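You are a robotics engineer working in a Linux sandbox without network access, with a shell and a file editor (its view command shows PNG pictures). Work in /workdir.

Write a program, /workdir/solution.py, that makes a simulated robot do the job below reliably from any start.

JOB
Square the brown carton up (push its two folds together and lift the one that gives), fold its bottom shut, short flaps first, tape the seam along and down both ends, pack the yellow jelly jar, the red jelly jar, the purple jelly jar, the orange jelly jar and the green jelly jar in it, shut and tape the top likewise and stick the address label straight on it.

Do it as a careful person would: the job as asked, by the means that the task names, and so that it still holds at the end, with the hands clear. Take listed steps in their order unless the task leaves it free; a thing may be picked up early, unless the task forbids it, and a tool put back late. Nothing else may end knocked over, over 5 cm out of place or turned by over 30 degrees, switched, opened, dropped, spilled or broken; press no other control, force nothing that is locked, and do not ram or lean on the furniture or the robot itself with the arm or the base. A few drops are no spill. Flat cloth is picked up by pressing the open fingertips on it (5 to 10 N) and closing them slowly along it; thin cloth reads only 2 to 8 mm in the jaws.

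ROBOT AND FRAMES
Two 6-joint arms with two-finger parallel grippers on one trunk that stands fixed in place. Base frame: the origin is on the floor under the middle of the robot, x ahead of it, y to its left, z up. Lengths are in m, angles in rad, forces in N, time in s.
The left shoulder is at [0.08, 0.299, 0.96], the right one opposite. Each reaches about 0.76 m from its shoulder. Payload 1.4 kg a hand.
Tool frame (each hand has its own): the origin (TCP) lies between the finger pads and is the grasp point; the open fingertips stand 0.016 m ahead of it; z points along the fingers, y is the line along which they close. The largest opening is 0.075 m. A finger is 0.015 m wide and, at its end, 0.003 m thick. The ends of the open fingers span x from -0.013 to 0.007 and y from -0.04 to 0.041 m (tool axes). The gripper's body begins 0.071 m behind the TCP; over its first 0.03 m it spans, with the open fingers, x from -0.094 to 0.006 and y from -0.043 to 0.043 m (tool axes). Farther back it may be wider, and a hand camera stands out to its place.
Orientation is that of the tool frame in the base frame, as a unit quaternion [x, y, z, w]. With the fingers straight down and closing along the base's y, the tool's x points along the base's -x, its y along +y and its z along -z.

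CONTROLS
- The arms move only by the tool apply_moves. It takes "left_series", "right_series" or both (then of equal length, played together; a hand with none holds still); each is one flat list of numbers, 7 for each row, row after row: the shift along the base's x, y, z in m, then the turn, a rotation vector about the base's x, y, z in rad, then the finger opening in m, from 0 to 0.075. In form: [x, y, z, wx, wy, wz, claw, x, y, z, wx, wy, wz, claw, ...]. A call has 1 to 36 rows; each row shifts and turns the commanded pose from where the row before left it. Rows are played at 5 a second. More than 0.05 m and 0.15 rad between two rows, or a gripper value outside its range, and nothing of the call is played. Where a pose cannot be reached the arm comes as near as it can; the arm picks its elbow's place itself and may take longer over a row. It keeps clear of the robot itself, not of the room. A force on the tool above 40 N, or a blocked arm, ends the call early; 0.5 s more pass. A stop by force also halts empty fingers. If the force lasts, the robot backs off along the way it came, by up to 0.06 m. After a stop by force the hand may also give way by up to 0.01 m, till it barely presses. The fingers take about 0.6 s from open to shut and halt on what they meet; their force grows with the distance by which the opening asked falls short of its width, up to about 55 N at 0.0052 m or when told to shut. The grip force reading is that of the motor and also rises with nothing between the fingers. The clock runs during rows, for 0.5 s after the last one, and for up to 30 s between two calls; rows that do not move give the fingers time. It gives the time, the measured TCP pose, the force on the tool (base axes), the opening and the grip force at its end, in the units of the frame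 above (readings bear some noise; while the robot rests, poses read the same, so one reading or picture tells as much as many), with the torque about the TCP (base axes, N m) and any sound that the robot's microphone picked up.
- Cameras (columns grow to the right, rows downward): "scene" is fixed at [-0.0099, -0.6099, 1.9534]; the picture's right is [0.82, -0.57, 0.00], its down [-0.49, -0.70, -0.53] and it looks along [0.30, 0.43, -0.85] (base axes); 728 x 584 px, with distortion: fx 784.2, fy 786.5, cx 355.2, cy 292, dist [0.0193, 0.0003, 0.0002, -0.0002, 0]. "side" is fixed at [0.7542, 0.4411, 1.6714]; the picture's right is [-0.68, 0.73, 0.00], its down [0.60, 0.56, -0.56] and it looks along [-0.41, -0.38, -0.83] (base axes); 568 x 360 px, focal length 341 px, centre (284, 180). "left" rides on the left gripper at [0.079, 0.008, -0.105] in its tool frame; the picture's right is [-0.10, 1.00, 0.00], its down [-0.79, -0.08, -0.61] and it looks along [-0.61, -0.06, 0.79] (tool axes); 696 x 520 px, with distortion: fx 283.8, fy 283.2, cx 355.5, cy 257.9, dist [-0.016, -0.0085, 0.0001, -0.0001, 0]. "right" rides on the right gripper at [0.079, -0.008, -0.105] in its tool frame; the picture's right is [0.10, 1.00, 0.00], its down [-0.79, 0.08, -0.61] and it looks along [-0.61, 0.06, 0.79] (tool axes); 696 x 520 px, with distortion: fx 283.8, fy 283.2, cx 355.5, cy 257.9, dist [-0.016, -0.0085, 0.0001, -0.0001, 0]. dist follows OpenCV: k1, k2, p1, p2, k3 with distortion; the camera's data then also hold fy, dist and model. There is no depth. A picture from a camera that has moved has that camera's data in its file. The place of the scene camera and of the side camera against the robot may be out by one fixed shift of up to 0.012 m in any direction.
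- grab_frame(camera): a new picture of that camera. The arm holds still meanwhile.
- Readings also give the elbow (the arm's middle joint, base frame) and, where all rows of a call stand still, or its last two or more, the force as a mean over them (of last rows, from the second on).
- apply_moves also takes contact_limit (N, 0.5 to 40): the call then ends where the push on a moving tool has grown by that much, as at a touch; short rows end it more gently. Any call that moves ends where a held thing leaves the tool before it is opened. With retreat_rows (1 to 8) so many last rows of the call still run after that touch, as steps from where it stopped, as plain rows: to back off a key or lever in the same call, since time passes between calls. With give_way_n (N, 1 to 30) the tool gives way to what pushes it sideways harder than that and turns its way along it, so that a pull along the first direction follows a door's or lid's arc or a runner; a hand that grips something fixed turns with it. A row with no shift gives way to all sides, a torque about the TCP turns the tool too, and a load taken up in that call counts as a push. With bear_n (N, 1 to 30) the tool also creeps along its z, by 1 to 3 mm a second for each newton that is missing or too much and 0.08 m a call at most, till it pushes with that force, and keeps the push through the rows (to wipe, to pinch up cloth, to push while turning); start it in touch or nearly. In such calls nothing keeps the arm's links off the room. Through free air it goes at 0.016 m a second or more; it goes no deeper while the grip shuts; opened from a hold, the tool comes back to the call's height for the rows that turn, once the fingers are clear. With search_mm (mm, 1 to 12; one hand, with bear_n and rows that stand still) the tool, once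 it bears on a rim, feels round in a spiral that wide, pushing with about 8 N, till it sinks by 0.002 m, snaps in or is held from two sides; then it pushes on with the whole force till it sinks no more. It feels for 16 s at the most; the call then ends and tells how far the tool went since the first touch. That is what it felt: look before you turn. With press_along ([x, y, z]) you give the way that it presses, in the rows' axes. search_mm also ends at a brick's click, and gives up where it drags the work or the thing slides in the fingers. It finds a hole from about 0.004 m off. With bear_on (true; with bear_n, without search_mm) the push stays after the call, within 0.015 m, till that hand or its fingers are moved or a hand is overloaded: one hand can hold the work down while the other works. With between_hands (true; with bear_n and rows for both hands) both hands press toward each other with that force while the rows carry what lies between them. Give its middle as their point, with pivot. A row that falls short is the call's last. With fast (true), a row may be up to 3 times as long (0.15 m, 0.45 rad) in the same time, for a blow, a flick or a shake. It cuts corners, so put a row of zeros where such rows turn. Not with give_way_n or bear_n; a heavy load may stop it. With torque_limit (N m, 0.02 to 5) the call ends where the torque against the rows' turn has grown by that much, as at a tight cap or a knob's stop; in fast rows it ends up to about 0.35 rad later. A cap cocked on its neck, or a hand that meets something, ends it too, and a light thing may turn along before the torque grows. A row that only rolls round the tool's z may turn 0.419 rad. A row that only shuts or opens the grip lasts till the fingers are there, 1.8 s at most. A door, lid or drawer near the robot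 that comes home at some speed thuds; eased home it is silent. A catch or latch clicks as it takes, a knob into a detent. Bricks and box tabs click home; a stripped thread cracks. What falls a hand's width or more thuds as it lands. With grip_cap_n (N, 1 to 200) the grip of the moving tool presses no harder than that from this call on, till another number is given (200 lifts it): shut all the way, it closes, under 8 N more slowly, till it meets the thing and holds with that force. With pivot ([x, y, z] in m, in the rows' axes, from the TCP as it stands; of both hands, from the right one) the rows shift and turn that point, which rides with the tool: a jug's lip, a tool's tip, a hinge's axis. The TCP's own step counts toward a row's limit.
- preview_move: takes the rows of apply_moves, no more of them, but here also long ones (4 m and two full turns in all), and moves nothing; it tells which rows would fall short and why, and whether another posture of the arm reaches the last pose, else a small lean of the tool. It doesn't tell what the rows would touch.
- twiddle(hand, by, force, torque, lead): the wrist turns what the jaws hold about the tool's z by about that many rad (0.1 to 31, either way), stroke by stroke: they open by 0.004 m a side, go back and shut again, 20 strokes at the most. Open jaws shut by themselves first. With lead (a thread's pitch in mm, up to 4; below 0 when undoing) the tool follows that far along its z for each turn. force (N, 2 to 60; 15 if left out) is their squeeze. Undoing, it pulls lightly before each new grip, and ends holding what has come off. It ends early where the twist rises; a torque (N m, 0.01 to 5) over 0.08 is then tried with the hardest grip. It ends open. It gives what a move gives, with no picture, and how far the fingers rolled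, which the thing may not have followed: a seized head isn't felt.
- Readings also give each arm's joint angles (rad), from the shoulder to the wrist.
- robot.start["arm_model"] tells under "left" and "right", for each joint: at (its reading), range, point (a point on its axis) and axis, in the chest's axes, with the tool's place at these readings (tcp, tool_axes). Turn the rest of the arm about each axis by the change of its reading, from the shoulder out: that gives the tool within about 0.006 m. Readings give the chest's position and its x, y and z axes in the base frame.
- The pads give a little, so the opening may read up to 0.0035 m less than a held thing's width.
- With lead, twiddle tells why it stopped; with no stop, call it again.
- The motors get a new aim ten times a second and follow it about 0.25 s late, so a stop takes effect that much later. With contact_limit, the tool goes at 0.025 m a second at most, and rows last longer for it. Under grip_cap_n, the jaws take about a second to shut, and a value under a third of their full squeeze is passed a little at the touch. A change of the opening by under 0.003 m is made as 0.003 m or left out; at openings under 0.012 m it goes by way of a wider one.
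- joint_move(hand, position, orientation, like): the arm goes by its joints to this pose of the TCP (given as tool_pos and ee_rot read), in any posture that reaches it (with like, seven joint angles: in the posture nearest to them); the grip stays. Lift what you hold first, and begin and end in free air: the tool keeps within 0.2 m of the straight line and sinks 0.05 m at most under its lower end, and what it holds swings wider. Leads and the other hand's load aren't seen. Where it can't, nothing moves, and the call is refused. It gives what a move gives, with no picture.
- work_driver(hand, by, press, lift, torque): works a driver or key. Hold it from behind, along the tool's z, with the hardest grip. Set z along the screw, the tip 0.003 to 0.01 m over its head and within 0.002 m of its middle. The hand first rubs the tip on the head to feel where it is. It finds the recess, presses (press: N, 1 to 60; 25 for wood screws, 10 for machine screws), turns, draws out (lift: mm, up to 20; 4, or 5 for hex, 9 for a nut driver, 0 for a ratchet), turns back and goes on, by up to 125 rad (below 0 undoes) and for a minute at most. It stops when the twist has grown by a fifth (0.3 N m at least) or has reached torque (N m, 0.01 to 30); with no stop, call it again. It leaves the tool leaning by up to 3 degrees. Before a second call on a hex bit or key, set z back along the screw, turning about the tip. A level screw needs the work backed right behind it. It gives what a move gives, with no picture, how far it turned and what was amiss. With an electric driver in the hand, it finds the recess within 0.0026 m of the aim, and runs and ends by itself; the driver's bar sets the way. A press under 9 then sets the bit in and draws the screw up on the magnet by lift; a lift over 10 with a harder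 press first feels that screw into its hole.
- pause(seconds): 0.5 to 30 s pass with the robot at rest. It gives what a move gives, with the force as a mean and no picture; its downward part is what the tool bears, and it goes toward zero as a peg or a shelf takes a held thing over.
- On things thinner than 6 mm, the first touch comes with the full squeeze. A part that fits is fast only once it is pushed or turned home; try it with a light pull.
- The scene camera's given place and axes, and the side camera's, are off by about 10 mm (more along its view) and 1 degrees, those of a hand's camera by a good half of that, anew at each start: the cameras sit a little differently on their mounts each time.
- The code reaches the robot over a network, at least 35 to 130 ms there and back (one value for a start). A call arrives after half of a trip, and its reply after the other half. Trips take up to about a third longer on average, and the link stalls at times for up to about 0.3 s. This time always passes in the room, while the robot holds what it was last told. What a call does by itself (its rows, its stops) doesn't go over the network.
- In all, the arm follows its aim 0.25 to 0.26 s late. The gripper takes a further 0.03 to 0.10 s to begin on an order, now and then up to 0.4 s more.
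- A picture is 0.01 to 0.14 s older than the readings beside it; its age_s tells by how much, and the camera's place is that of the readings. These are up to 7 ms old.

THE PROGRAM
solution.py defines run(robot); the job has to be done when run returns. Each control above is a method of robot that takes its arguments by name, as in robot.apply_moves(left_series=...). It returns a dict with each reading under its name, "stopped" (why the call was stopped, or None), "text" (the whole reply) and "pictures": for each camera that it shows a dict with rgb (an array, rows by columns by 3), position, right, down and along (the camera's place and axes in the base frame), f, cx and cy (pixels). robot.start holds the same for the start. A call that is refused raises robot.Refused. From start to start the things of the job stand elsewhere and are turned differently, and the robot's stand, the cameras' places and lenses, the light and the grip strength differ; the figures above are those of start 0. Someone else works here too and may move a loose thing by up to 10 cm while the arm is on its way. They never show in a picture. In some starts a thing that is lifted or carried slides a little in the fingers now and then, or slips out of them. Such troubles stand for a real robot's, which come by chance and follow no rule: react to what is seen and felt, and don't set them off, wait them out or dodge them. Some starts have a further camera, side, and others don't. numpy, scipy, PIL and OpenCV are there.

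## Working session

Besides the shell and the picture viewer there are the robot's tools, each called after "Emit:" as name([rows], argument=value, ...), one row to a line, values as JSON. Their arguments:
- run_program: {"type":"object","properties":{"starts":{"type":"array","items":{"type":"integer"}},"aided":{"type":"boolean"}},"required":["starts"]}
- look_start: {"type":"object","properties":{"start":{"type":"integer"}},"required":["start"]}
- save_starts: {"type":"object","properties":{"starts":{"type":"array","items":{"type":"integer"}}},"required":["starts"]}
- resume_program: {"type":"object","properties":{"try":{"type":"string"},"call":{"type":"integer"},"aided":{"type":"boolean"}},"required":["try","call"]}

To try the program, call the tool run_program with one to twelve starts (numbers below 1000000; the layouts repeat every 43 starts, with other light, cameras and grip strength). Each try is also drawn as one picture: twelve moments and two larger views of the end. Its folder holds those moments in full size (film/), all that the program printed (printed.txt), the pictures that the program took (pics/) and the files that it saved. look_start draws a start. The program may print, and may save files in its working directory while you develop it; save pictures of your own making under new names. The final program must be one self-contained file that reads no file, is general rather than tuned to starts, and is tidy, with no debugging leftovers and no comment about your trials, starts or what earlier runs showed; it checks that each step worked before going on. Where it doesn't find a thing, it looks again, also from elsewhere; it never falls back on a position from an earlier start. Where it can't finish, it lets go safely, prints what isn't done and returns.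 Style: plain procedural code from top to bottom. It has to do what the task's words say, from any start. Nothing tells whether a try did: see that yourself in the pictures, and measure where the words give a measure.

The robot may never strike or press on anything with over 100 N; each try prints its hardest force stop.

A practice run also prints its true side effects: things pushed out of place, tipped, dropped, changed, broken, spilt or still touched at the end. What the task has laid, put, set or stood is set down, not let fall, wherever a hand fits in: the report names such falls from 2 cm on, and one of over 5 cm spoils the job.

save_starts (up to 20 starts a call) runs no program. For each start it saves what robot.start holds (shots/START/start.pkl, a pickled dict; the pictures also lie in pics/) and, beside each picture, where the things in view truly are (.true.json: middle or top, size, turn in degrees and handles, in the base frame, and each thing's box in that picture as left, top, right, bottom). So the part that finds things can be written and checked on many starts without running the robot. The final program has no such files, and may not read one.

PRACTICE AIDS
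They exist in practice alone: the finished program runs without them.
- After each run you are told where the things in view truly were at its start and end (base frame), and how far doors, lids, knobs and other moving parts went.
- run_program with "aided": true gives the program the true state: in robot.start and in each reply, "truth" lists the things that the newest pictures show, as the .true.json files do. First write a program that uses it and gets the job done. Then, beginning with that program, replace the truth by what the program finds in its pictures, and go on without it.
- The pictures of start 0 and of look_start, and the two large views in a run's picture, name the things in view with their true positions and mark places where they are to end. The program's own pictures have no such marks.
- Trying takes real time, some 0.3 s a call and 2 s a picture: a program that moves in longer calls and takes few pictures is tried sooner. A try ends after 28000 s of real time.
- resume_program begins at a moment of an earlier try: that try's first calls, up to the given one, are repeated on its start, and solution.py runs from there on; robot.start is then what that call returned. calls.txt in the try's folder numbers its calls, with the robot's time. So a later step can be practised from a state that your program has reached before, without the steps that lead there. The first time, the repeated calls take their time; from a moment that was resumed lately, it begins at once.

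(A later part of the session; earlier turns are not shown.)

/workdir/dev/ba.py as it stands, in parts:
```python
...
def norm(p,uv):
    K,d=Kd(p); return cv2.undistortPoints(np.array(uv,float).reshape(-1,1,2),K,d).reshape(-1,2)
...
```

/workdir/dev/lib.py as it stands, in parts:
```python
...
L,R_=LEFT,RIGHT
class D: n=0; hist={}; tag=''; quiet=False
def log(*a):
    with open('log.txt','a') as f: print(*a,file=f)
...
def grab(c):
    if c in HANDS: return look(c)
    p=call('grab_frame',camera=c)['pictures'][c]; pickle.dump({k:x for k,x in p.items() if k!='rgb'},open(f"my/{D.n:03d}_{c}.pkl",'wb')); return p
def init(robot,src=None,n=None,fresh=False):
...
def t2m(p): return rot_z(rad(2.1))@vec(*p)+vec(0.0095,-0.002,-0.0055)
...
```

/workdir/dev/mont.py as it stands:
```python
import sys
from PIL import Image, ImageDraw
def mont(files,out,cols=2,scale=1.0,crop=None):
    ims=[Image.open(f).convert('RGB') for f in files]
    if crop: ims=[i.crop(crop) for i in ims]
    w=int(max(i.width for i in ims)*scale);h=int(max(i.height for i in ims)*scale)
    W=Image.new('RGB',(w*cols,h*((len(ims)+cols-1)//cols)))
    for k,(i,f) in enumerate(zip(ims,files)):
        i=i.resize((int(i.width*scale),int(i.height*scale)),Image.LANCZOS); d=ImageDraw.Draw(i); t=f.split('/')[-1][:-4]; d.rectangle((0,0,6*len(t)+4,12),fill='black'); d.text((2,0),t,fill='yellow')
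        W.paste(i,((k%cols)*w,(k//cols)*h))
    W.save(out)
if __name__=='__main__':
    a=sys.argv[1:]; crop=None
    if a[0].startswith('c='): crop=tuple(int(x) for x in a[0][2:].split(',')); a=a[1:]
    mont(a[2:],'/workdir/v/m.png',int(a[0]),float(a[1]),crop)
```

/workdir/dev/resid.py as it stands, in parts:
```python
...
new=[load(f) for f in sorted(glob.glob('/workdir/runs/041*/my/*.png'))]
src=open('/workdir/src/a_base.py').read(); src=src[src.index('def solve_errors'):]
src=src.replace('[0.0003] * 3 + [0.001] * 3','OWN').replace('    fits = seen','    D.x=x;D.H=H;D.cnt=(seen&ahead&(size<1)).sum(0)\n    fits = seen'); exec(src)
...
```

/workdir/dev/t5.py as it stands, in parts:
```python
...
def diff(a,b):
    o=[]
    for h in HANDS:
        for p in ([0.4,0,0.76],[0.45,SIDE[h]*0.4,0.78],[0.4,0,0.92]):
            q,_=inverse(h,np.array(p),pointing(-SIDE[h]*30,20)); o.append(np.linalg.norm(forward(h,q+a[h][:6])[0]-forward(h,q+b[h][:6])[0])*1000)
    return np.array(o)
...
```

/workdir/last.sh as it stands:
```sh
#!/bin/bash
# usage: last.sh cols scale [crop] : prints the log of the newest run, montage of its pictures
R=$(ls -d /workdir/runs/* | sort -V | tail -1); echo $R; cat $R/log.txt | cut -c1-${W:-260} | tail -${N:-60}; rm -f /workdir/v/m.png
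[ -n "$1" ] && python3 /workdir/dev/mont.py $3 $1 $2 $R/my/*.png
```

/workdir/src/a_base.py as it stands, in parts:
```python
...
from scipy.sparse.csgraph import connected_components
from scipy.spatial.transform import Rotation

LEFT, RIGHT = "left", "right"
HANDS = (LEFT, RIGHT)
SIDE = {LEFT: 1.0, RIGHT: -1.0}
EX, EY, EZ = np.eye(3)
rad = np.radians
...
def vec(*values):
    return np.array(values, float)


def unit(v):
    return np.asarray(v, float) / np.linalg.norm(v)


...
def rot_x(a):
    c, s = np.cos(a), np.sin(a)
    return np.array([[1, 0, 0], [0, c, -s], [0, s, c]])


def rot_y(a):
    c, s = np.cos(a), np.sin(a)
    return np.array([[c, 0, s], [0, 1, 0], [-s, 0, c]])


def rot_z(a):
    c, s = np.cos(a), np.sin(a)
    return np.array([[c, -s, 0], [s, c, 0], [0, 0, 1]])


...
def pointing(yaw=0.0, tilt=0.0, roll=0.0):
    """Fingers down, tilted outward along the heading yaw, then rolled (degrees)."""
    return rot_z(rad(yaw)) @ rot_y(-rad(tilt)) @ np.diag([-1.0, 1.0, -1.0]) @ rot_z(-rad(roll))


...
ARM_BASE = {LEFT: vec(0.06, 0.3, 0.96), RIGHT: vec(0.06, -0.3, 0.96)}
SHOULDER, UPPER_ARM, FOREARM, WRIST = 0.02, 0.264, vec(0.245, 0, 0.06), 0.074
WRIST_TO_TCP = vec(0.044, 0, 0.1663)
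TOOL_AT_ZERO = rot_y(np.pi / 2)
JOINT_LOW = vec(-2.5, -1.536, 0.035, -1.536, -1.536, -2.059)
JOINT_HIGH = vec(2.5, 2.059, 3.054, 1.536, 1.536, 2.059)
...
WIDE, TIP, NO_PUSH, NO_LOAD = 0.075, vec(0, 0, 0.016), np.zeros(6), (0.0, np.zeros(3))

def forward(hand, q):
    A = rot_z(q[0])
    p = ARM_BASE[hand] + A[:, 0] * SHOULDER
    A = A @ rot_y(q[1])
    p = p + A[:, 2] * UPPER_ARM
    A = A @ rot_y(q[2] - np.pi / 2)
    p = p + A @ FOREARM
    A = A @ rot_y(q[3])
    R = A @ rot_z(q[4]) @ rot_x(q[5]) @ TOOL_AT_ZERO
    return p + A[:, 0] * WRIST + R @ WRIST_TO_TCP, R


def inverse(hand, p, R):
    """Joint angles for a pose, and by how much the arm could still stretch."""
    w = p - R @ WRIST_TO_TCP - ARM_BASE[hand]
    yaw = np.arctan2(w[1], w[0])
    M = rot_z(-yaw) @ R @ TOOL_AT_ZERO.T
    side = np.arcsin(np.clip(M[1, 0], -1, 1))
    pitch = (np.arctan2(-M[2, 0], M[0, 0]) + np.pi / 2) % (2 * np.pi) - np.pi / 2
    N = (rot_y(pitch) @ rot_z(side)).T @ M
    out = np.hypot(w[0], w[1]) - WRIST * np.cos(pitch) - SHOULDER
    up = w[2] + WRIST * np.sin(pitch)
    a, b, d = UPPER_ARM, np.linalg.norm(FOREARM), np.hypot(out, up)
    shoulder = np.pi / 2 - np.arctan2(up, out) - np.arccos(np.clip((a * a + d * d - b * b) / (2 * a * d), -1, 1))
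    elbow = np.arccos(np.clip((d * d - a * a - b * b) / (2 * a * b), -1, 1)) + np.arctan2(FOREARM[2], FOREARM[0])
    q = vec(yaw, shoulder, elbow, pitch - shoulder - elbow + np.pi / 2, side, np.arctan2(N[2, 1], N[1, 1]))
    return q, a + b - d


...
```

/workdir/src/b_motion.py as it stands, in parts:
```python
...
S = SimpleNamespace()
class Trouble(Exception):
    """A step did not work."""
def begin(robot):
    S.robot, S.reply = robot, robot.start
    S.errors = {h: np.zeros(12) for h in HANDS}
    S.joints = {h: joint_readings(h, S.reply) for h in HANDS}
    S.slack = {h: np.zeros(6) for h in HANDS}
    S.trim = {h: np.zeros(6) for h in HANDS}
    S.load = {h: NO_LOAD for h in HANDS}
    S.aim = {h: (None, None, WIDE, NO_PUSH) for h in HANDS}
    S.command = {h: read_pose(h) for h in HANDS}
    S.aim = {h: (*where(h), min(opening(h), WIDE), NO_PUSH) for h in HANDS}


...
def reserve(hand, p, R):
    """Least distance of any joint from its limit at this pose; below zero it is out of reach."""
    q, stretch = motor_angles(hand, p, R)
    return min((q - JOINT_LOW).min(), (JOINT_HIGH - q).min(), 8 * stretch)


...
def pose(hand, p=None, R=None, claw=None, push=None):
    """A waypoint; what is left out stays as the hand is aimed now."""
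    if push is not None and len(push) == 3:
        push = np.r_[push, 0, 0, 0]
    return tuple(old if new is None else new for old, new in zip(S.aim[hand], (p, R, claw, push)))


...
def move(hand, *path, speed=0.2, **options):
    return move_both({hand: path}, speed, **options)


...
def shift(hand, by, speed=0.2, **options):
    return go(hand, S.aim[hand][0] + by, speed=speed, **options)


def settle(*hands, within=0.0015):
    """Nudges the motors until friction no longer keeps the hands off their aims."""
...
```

```bash
cd /workdir && python3 - <<'E'
s=open('src/a_base.py').read()
old=s[s.index('def forward(hand, q):'):s.index('def inverse(hand, p, R):')]
new='''def links(hand, q):
    """Shoulder, elbow and wrist with the axes of the links that follow them, then the tool's pose."""
    A = rot_z(q[0])
    shoulder, upper = ARM_BASE[hand] + A[:, 0] * SHOULDER, A @ rot_y(q[1])
    elbow, fore = shoulder + upper[:, 2] * UPPER_ARM, upper @ rot_y(q[2] - np.pi / 2)
    wrist, last = elbow + fore @ FOREARM, fore @ rot_y(q[3])
    R = last @ rot_z(q[4]) @ rot_x(q[5]) @ TOOL_AT_ZERO
    return (shoulder, upper), (elbow, fore), (wrist, last), (wrist + last[:, 0] * WRIST + R @ WRIST_TO_TCP, R)


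def forward(hand, q):
    return links(hand, q)[3]


'''
open('src/a_base.py','w').write(s.replace(old,new))
E
cat > src/c_room.py <<'E'


# ---------------------------------------------------------------- keeping clear
# The arms are balls (x, y, z, radius); everything else is boxes (middle, axes, half sizes).

def balls(*rows):
    return np.array(rows, float).reshape(-1, 4)


UPPER_BALLS = balls(*[(0, 0, z, 0.045) for z in (0.09, 0.15, 0.21, 0.264)])
FORE_BALLS = balls(*[(x, 0, 0.06, 0.036) for x in (0.03, 0.08, 0.13, 0.18)])
WRIST_BALLS = balls((0, 0.015, 0, 0.04), (0, -0.015, 0, 0.04), (0.03, 0, 0.06, 0.03), (WRIST, 0, 0.07, 0.04))
PALM_BALLS = balls(*[(x, y, -0.058, 0.02) for x in (-0.01, -0.044, -0.078) for y in (-0.028, 0.028)],
                   *[(-0.044, 0, z, 0.036) for z in (-0.09, -0.125, -0.16, -0.185)],
                   (0.015, 0, -0.112, 0.012), (0.045, 0, -0.112, 0.012), (0.085, 0.01, -0.112, 0.024), (0.085, -0.01, -0.112, 0.024))
FINGER_BALLS = balls((0, 0.002, 0.011, 0.006), *[(x, 0.006, -0.004, 0.008) for x in (0.001, -0.014, -0.029)],
                     *[(x, 0.01, -0.022, 0.012) for x in (-0.003, -0.027, -0.05)],
                     *[(x, 0.015, -0.039, 0.016) for x in (-0.007, -0.04, -0.074)])
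ROBOT_BOXES = [(vec(0, 0, 0.76), np.eye(3), vec(0.15, 0.41, 0.1)), (vec(-0.02, 0, 1.1), np.eye(3), vec(0.1, 0.12, 0.3))]


def placed(group, p, R):
    return np.column_stack([group[:, :3] @ R.T + p, group[:, 3]])


def arm_balls(hand, q, claw):
    finger = FINGER_BALLS + (0, claw / 2, 0, 0)
    tool = np.vstack([PALM_BALLS, finger, finger * (1, -1, 1, 1), S.held[hand]])
    return np.vstack([placed(g, *frame) for g, frame in zip((UPPER_BALLS, FORE_BALLS, WRIST_BALLS, tool), links(hand, q))])


def pose_balls(hand, waypoint):
    return arm_balls(hand, inverse(hand, *waypoint[:2])[0], waypoint[2])


def gaps(group, boxes, others=balls()):
    """For each ball, its distance from the nearest box or other ball."""
    gap = np.full(group.shape[:-1], 1.0)
    for middle, axes, half in boxes:
        out = abs((group[..., :3] - middle) @ axes) - half
        gap = np.minimum(gap, np.linalg.norm(np.maximum(out, 0), axis=-1) + np.minimum(out.max(-1), 0))
    if len(others):
        apart = cdist(group[..., :3].reshape(-1, 3), others[:, :3]) - others[:, 3]
        gap = np.minimum(gap, apart.min(1).reshape(gap.shape))
    return gap - group[..., 3]


def slab(top, beyond=-1.0):
    return vec(beyond + 1, 0, top - 0.5), np.eye(3), vec(1, 2, 0.5)


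def other_arm(hand):
    return pose_balls(OTHER[hand], S.aim[OTHER[hand]])


def route(hand, goal):
    """Joint angles of a short way to the goal on which every part of the arm keeps or gains room."""
    claw = max(goal[2], S.aim[hand][2])
    ends = np.array([inverse(hand, *w[:2])[0] for w in (S.aim[hand], goal)])
    groups = [([slab(S.table + CLUTTER, 0.26), slab(S.table + 0.3, BACK)], balls()), (ROBOT_BOXES, balls()),
              (carton_boxes(), balls()), ([], other_arm(hand))]
    at_ends = np.array([arm_balls(hand, q, claw) for q in ends])
    room_at_ends = [gaps(at_ends, *g) for g in groups]
    column = balls(*[(*ARM_BASE[hand][:2], z, 0.07) for z in (0.9, 0.97, 1.04)])

    def cost(vias):
        corners = np.vstack([ends[0], vias, ends[1]])
        steps = abs(np.diff(corners, axis=0)).max(1)
        way = np.vstack([np.linspace(a, b, 2 + int(d / 0.09))[1:] for a, b, d in zip(corners, corners[1:], steps)])
        swept = np.array([arm_balls(hand, q, claw) for q in way])
        away = np.linalg.norm(swept[:, None, :, :3] - at_ends[:, :, :3], axis=3)
        lack = max(0, -gaps(swept[:, 12:], [], column).min())
        for group, room in zip(groups, room_at_ends):
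            need = np.minimum(0.03, (room - 0.006 + 0.15 * away).min(1))
            lack += max(0, (need - gaps(swept, *group)).max())
        return lack, steps.sum()

    low, high = JOINT_LOW + 0.15 + S.errors[hand][:6], JOINT_HIGH - 0.15 + S.errors[hand][:6]
    best = np.linspace(*ends, 4)[1:3]
    lack, length = cost(best)
    chance = np.random.default_rng(0)
    for attempt in range(600):
        if lack < 0.001 and (attempt == 0 or attempt > 40):
            break
        change = chance.normal(0, chance.choice([0.04, 0.12, 0.35]), (2, 6)) * chance.integers(0, 2, (2, 6))
        trial = np.clip(best + (change[0] if attempt % 3 == 0 else change), low, high)
        result = cost(trial)
        if 100 * result[0] + result[1] < 100 * lack + length:
            best, (lack, length) = trial, result
    if lack > 0.012:
        raise Trouble(f"no free way for the {hand} arm")
    return np.vstack([ends[0], best, ends[1]])


def travel(hand, goal, speed=0.25):
    """Takes the hand through free air to a pose."""
    corners = route(hand, goal)
    way = np.vstack([np.linspace(a, b, 2 + int(abs(b - a).max() / 0.12))[1:] for a, b in zip(corners, corners[1:])])
    S.trim[hand] = np.zeros(6)
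    return move(hand, *[(*forward(hand, q), goal[2], NO_PUSH) for q in way], speed=speed)
E
cat > src/d_carton.py <<'E'


# ---------------------------------------------------------------- the carton's shape
# Its frame: u along the seam, w across it, z out of the opening that is worked on, origin in that opening's middle.

HALF_LENGTH, HALF_WIDTH, WALL, FLAP, CARD = 0.11, 0.075, 0.101, 0.076, 0.0035
CLUTTER, BACK = 0.075, 0.7


def carton_plates(box):
    """Walls and flaps as middle and two half edges each; flaps stand at 0 and lie shut at 90 degrees."""
    across = vec(np.cos(rad(box.skew)), np.sin(rad(box.skew)), 0)
    plates = []
    for k, (to, along) in enumerate([(-HALF_LENGTH * EX, HALF_WIDTH * across), (HALF_LENGTH * EX, HALF_WIDTH * across),
                                     (-HALF_WIDTH * across, HALF_LENGTH * EX), (HALF_WIDTH * across, HALF_LENGTH * EX)]):
        out = unit(np.cross(along, EZ))
        out *= np.sign(out @ to)
        plates.append((to + out * CARD - EZ * WALL / 2, along + CARD * unit(along), EZ * WALL / 2))
        for up, angle, hinge in ((EZ, box.flaps[k], 0), (-EZ, box.under, WALL)):
            a, sunk = rad(angle), CARD * (k < 2)
            lies, face = up * np.cos(a) - out * np.sin(a), out * np.cos(a) + up * np.sin(a)
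            plates.append((to - EZ * hinge - up * sunk + face * CARD + lies * (FLAP - 0.001) / 2,
                           along - 0.003 * unit(along), lies * (FLAP - 0.001) / 2))
    return np.array(plates) @ box.axes.T + np.array([box.middle, 0 * EZ, 0 * EZ])


def carton_boxes():
    boxes = []
    for middle, a, b in carton_plates(S.box):
        axes = np.column_stack([unit(a), unit(b), unit(np.cross(a, b))])
        boxes.append((middle, axes, vec(np.linalg.norm(a), np.linalg.norm(b), 0.002)))
    return boxes
E
python3 - <<'E'
s=open('/workdir/src/a_base.py').read()
s=s.replace("from scipy.spatial.transform import Rotation","from scipy.spatial.distance import cdist\nfrom scipy.spatial.transform import Rotation").replace('SIDE = {LEFT: 1.0, RIGHT: -1.0}','SIDE, OTHER = {LEFT: 1.0, RIGHT: -1.0}, {LEFT: RIGHT, RIGHT: LEFT}')
open('/workdir/src/a_base.py','w').write(s)
s=open('/workdir/src/b_motion.py').read()
s=s.replace("    S.load = {h: NO_LOAD for h in HANDS}\n","    S.load = {h: NO_LOAD for h in HANDS}\n    S.held = {h: balls() for h in HANDS}\n")
open('/workdir/src/b_motion.py','w').write(s)
E
cat > solution.py <<'E'
import sys; sys.path.insert(0,'/workdir/dev')
from lib import *
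@main
def run(robot):
    init(robot,'097',207); D.quiet=False; S.table=T
    A=rot_z(rad(-81+2.1+90)); c=t2m((0.425,-0.008,0.895))
    S.box=SimpleNamespace(middle=c+A@vec(-0.0505,0,-0.0768),axes=np.column_stack([-A[:,1],EZ,-A[:,0]]),skew=90,flaps=[0]*4,under=90)
    G=pointing(30,90,90); a0=22; R=A@rot_y(rad(a0))@G; p=c+A@vec(-0.108,-0.015,0)
    for d in (0,0.03,0.045,0.06): log('!gap',d,gaps(pose_balls(R_,pose(R_,p-R[:,2]*d,R,0.05)),carton_boxes()).round(3)[12:],reserve(R_,p-R[:,2]*d,R))
    t=time.time(); travel(R_,pose(R_,p-R[:,2]*0.045,R,0.05)); log('!',time.time()-t)
E
python3 dev/dry.py; cat /tmp/dry/log.txt | cut -c1-200 | head
```

```text
!gap 0 [0.029 0.024 0.043 0.04  0.058 0.056 0.046 0.077 0.107 0.129 0.06  0.045 0.028 0.03  0.022 0.019 0.017 0.016 0.017 0.021 0.028 0.023 0.034 0.048 0.012 0.018 0.021 0.024 0.024 0.029 0.034 0.031 0.04
!gap 0.03 [0.051 0.048 0.066 0.064 0.082 0.081 0.072 0.103 0.133 0.155 0.086 0.073 0.058 0.059 0.014 0.019 0.024 0.029 0.029 0.039 0.049 0.042 0.056 0.071 0.021 0.028 0.031 0.035 0.036 0.044 0.053 0.047 0.06
!gap 0.045 [0.063 0.061 0.079 0.077 0.095 0.093 0.085 0.116 0.146 0.168 0.099 0.087 0.073 0.074 0.018 0.027 0.033 0.039 0.04  0.05  0.061 0.053 0.068 0.083 0.026 0.034 0.039 0.044 0.045 0.054 0.064 0.057 0.071
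!gap 0.06 [0.075 0.073 0.091 0.089 0.107 0.106 0.098 0.129 0.159 0.181 0.112 0.102 0.088 0.088 0.027 0.038 0.044 0.051 0.051 0.062 0.073 0.064 0.08  0.095 0.033 0.043 0.048 0.054 0.055 0.065 0.075 0.068 0.082
! 0.8106381893157959
dry: calls 208 time 6
!gap 0 [0.029 0.024 0.043 0.04  0.058 0.056 0.046 0.077 0.107 0.129 0.06  0.045 0.028 0.03  0.022 0.019 0.017 0.016 0.017 0.021 0.028 0.023 0.034 0.048 0.012 0.018 0.021 0.024 0.024 0.029 0.034 0.031 
 0.052] 0.24632700838087374
!gap 0.03 [0.051 0.048 0.066 0.064 0.082 0.081 0.072 0.103 0.133 0.155 0.086 0.073 0.058 0.059 0.014 0.019 0.024 0.029 0.029 0.039 0.049 0.042 0.056 0.071 0.021 0.028 0.031 0.035 0.036 0.044 0.053 0.0
 0.074] 0.14402875381457658
!gap 0.045 [0.063 0.061 0.079 0.077 0.095 0.093 0.085 0.116 0.146 0.168 0.099 0.087 0.073 0.074 0.018 0.027 0.033 0.039 0.04  0.05  0.061 0.053 0.068 0.083 0.026 0.034 0.039 0.044 0.045 0.054 0.064 0.
 0.086] 0.09658630131831636
!gap 0.06 [0.075 0.073 0.091 0.089 0.107 0.106 0.098 0.129 0.159 0.181 0.112 0.102 0.088 0.088 0.027 0.038 0.044 0.051 0.051 0.062 0.073 0.064 0.08  0.095 0.033 0.043 0.048 0.054 0.055 0.065 0.075 0.0
 0.098] 0.052544623265693424
#208 [6] R[0.3 -0.058 0.904] e[-1 1 0] r0 F[1 0 0] o50 g0 heard:rip 
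! 0.8106381893157959
```

```bash
cd /workdir && cat > solution.py <<'E'
import sys; sys.path.insert(0,'/workdir/dev')
from lib import *
@main
def run(robot):
    init(robot,'097',207); D.quiet=False; S.table=T
    A=rot_z(rad(-81+2.1+90)); c=t2m((0.425,-0.008,0.895))
    S.box=SimpleNamespace(middle=c+A@vec(-0.0505,0,-0.0768),axes=np.column_stack([-A[:,1],EZ,-A[:,0]]),skew=90,flaps=[0]*4,under=90)
    G=pointing(30,90,90); a0=22; R=A@rot_y(rad(a0))@G; p=c+A@vec(-0.108,-0.015,0)
    travel(R_,pose(R_,p-R[:,2]*0.045,R,0.06)); settle(R_); go(R_,p,speed=0.08); grab(R_)
    move(R_,pose(R_,p+vec(0,0,0.005),claw=0.0),pose(R_,p+vec(0,0,0.015),claw=0.0),speed=0.03)
    B=rot_z(rad(-36)); goal=vec(0.44,0.03,T)+B@vec(0.077,-0.015,0.159)
    path=[pose(R_,vec(x,-0.04,T+z),rot_z(rad(yaw))@rot_y(rad(a))@G) for a,x,z,yaw in ((30,0.36,0.23,5),(45,0.40,0.25,-8),(70,0.44,0.24,-22))]
    move(R_,*path,pose(R_,goal+EZ*0.04,B@rot_y(rad(90))@G),speed=0.1); grab('side')
    go(R_,goal+EZ*0.015); settle(R_); go(R_,goal-EZ*0.002,speed=0.03); move(R_,*[pose(R_,claw=0.03)]*3); shift(R_,-S.aim[R_][1][:,2]*0.05,speed=0.08)
    grab('side'); grab('scene'); grab(L)
E
python3 dev/dry.py
```

```text
dry: calls 221 time 19
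```

Emit:
resume_program(try="runs/097_start17", call=207, aided=true)

```text
start 17: the program ran to its end; ended at 376 s after 21 calls; force stops 0; side effects: none; picture: runs/098_start17/film.png
truly, at the start (base frame, m): brown carton middle [0.445, 0.085, 0.742], turned -90.0 degrees; jelly jar middle [0.331, 0.439, 0.772], turned 65.0 degrees; brown carton inside top [0.4, 0.085, 0.818], turned -90.0 degrees; jelly jar middle [0.409, 0.342, 0.772], turned -115.0 degrees; jelly jar middle [0.426, 0.441, 0.772], turned -154.0 degrees; jelly jar middle [0.51, -0.43, 0.772], turned -110.0 degrees; jelly jar middle [0.369, -0.496, 0.772], turned 27.0 degrees; address label middle [0.54, 0.305, 0.815], turned -90.0 degrees; red tape gun middle [0.489, -0.303, 0.769], turned 5.0 degrees; parcel twine middle [0.61, -0.49, 0.778], turned -90.0 degrees; brown carton right bottom flap middle [0.36, -0.1, 0.744], turned to -0.0 degrees (shut 90.0, open 0.0); gift tag box middle [0.57, 0.535, 0.755], turned -82.0 degrees; brown carton right wall middle [0.445, -0.1, 0.744], turned to 2.0 degrees (shut 90.0, open 0.0); brown carton back bottom flap middle [0.356, -0.065, 0.751], turned to 0.0 degrees (shut 90.0, open 0.0); brown carton back wall middle [0.445, -0.065, 0.751], turned to 178.0 degrees (shut 90.0, open 0.0); label feeder middle [0.566, 0.305, 0.777], turned -90.0 degrees
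truly, at the end (base frame, m): brown carton middle [0.49, -0.032, 0.792], turned -129.0 degrees; jelly jar middle [0.331, 0.439, 0.772], turned 65.0 degrees; jelly jar middle [0.411, 0.297, 0.765], turned 122.0 degrees; jelly jar middle [0.426, 0.441, 0.772], turned -154.0 degrees; jelly jar middle [0.51, -0.43, 0.772], turned -110.0 degrees; jelly jar middle [0.369, -0.496, 0.772], turned 27.0 degrees; address label middle [0.54, 0.305, 0.815], turned -90.0 degrees; brown carton front top flap middle [0.491, -0.033, 0.881], turned to -1.9 degrees (shut 90.0, open 0.0); brown carton right top flap middle [0.36, -0.07, 0.877], turned to 1.2 degrees (shut 90.0, open 0.0); brown carton back top flap middle [0.369, 0.063, 0.881], turned to 0.2 degrees (shut 90.0, open 0.0); brown carton left top flap middle [0.501, 0.103, 0.877], turned to -1.2 degrees (shut 90.0, open 0.0); brown carton right wall middle [0.359, -0.071, 0.792], turned to 89.1 degrees (shut 90.0, open 0.0); brown carton front bottom flap middle [0.46, -0.008, 0.742], turned to 90.1 degrees (shut 90.0, open 0.0); brown carton right bottom flap middle [0.383, -0.041, 0.745], turned to 89.8 degrees (shut 90.0, open 0.0); brown carton back wall middle [0.369, 0.063, 0.792], turned to 90.9 degrees (shut 90.0, open 0.0); brown carton left wall middle [0.5, 0.103, 0.792], turned to 89.1 degrees (shut 90.0, open 0.0)
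truly, parts that move: brown carton right bottom flap turns from 90 (shut) to 0 (open) degrees: -0 at the start, -0 to 89.8 on the way, 89.8 at the end; brown carton right wall turns from 90 (shut) to 0 (open) degrees: 2 at the start, 2 to 89.1 on the way, 89.1 at the end; brown carton back bottom flap turns from 90 (shut) to 0 (open) degrees: 0 at the start, 0 to 90 on the way, 90 at the end; brown carton back wall turns from 90 (shut) to 0 (open) degrees: 178 at the start, 90.9 to 178 on the way, 90.9 at the end; brown carton left wall turns from 90 (shut) to 0 (open) degrees: 89.1 at the start, 89.1 to 89.1 on the way, 89.1 at the end; brown carton left top flap turns from 90 (shut) to 0 (open) degrees: -1.2 at the start, -1.2 to -1.2 on the way, -1.2 at the end; brown carton right top flap turns from 90 (shut) to 0 (open) degrees: 1.2 at the start, 1.2 to 1.2 on the way, 1.2 at the end; brown carton front bottom flap turns from 90 (shut) to 0 (open) degrees: 90.1 at the start, 90.1 to 90.1 on the way, 90.1 at the end
```

```bash
cd /workdir && W=150 ./last.sh 3 0.7
```

```text
/workdir/runs/098_start17
#209 [355] R[0.302 -0.058 0.908] e[2 1 4] r1 F[0 -2 3] o60 g0 C[0.425 -0.008 0.895] y-81 t180 bt:0 bw:91 fb:90 ft:1 lt:-1 rb:90 rt:1 rw:89
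#210 [356] settle R[0.299 -0.061 0.901] e[-1 -2 -3] r1 F[1 -1 2] o60 g0 C[0.425 -0.008 0.895] y-81 t180 bt:0 bw:91 fb:90 ft:1 lt:-1 rb:90 rt:1 rw:89
#211 [357] settle R[0.3 -0.06 0.901] e[-1 -1 -3] r1 F[0 -1 0] o60 g0 C[0.425 -0.008 0.895] y-81 t180 bt:0 bw:91 fb:90 ft:1 lt:-1 rb:90 rt:1 rw:89
#212 [358] settle R[0.3 -0.059 0.903] e[0 0 -1] r0 F[0 0 -2] o60 g0 C[0.425 -0.008 0.895] y-81 t180 bt:0 bw:91 fb:90 ft:1 lt:-1 rb:90 rt:1 rw:89
#213 [359] R[0.33 -0.029 0.889] e[-1 1 -1] r0 F[-3 -1 1] o60 g0 C[0.425 -0.008 0.895] y-81 t180 bt:0 fb:90 ft:1 lt:-1 lw:89 rb:90 rt:1 rw:89
#215 [361] R[0.334 -0.024 0.917] e[2 6 13] r3 F[2 1 -1] o3 g56 C[0.427 -0.006 0.901] y-82 t175 bt:0 fb:90 ft:-13 lt:-1 lw:89 rb:90 rt:1 rw:89
#216 [365] R[0.49 -0.025 0.93 ] e[-3 2 -4] r1 F[-4 -2 -2] o3 g56 C[0.489 -0.035 0.825] y-128 t96 bt:0 bw:91 fb:90 ft:-5 lt:-1 lw:89 rb:90 rt:1 rw:89
#218 [366] R[0.494 -0.023 0.912] e[1 4 3] r1 F[-2 -2 0] o3 g56 C[0.493 -0.031 0.807] y-128 t95 bt:0 fb:90 ft:-3 lt:-1 lw:89 rb:90 rt:1 rw:89
#219 [367] settle R[0.495 -0.025 0.908] e[2 2 0] r0 F[0 2 0] o3 g56 C[0.493 -0.032 0.804] y-129 t94 bt:0 fb:90 ft:-3 lt:-1 lw:89 rb:90 rt:1 rw:89
#220 [368] settle R[0.495 -0.026 0.908] e[2 1 -1] r1 F[1 1 1] o3 g56 C[0.493 -0.032 0.803] y-129 t94 bt:0 fb:90 ft:-3 lt:-1 lw:89 rb:90 rt:1 rw:89
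#221 [370] settle R[0.494 -0.027 0.907] e[1 0 -2] r0 F[-4 -1 -2] o3 g56 C[0.491 -0.033 0.803] y-129 t93 bt:0 fb:90 ft:-3 lt:-1 lw:89 rb:90 rt:1 rw:89
#222 [370] settle R[0.494 -0.027 0.908] e[1 0 -1] r0 F[0 1 -1] o3 g56 C[0.491 -0.034 0.803] y-129 t93 bt:0 fb:90 ft:-3 lt:-1 lw:89 rb:90 rt:1 rw:89
#223 [372] R[0.494 -0.028 0.897] e[1 -1 5] r0 F[2 1 2] o3 g56 C[0.49 -0.032 0.794] y-129 t90 bt:0 fb:90 ft:0 lt:-1 lw:89 rb:90 rt:1 rw:89
#224 [373] R[0.492 -0.029 0.894] e[-1 -2 3] r1 F[-1 0 0] o30 g0 C[0.49 -0.032 0.792] y-129 t90 bt:0 fb:90 ft:-2 lt:-1 lw:89 rb:90 rt:1 rw:89
#225 [375] R[0.476 -0.048 0.931] e[-3 0 -3] r1 F[1 1 0] o30 g0 C[0.49 -0.032 0.792] y-129 t90 bt:0 bw:91 fb:90 ft:-2 lt:-1 rb:90 rt:1 rw:89
```

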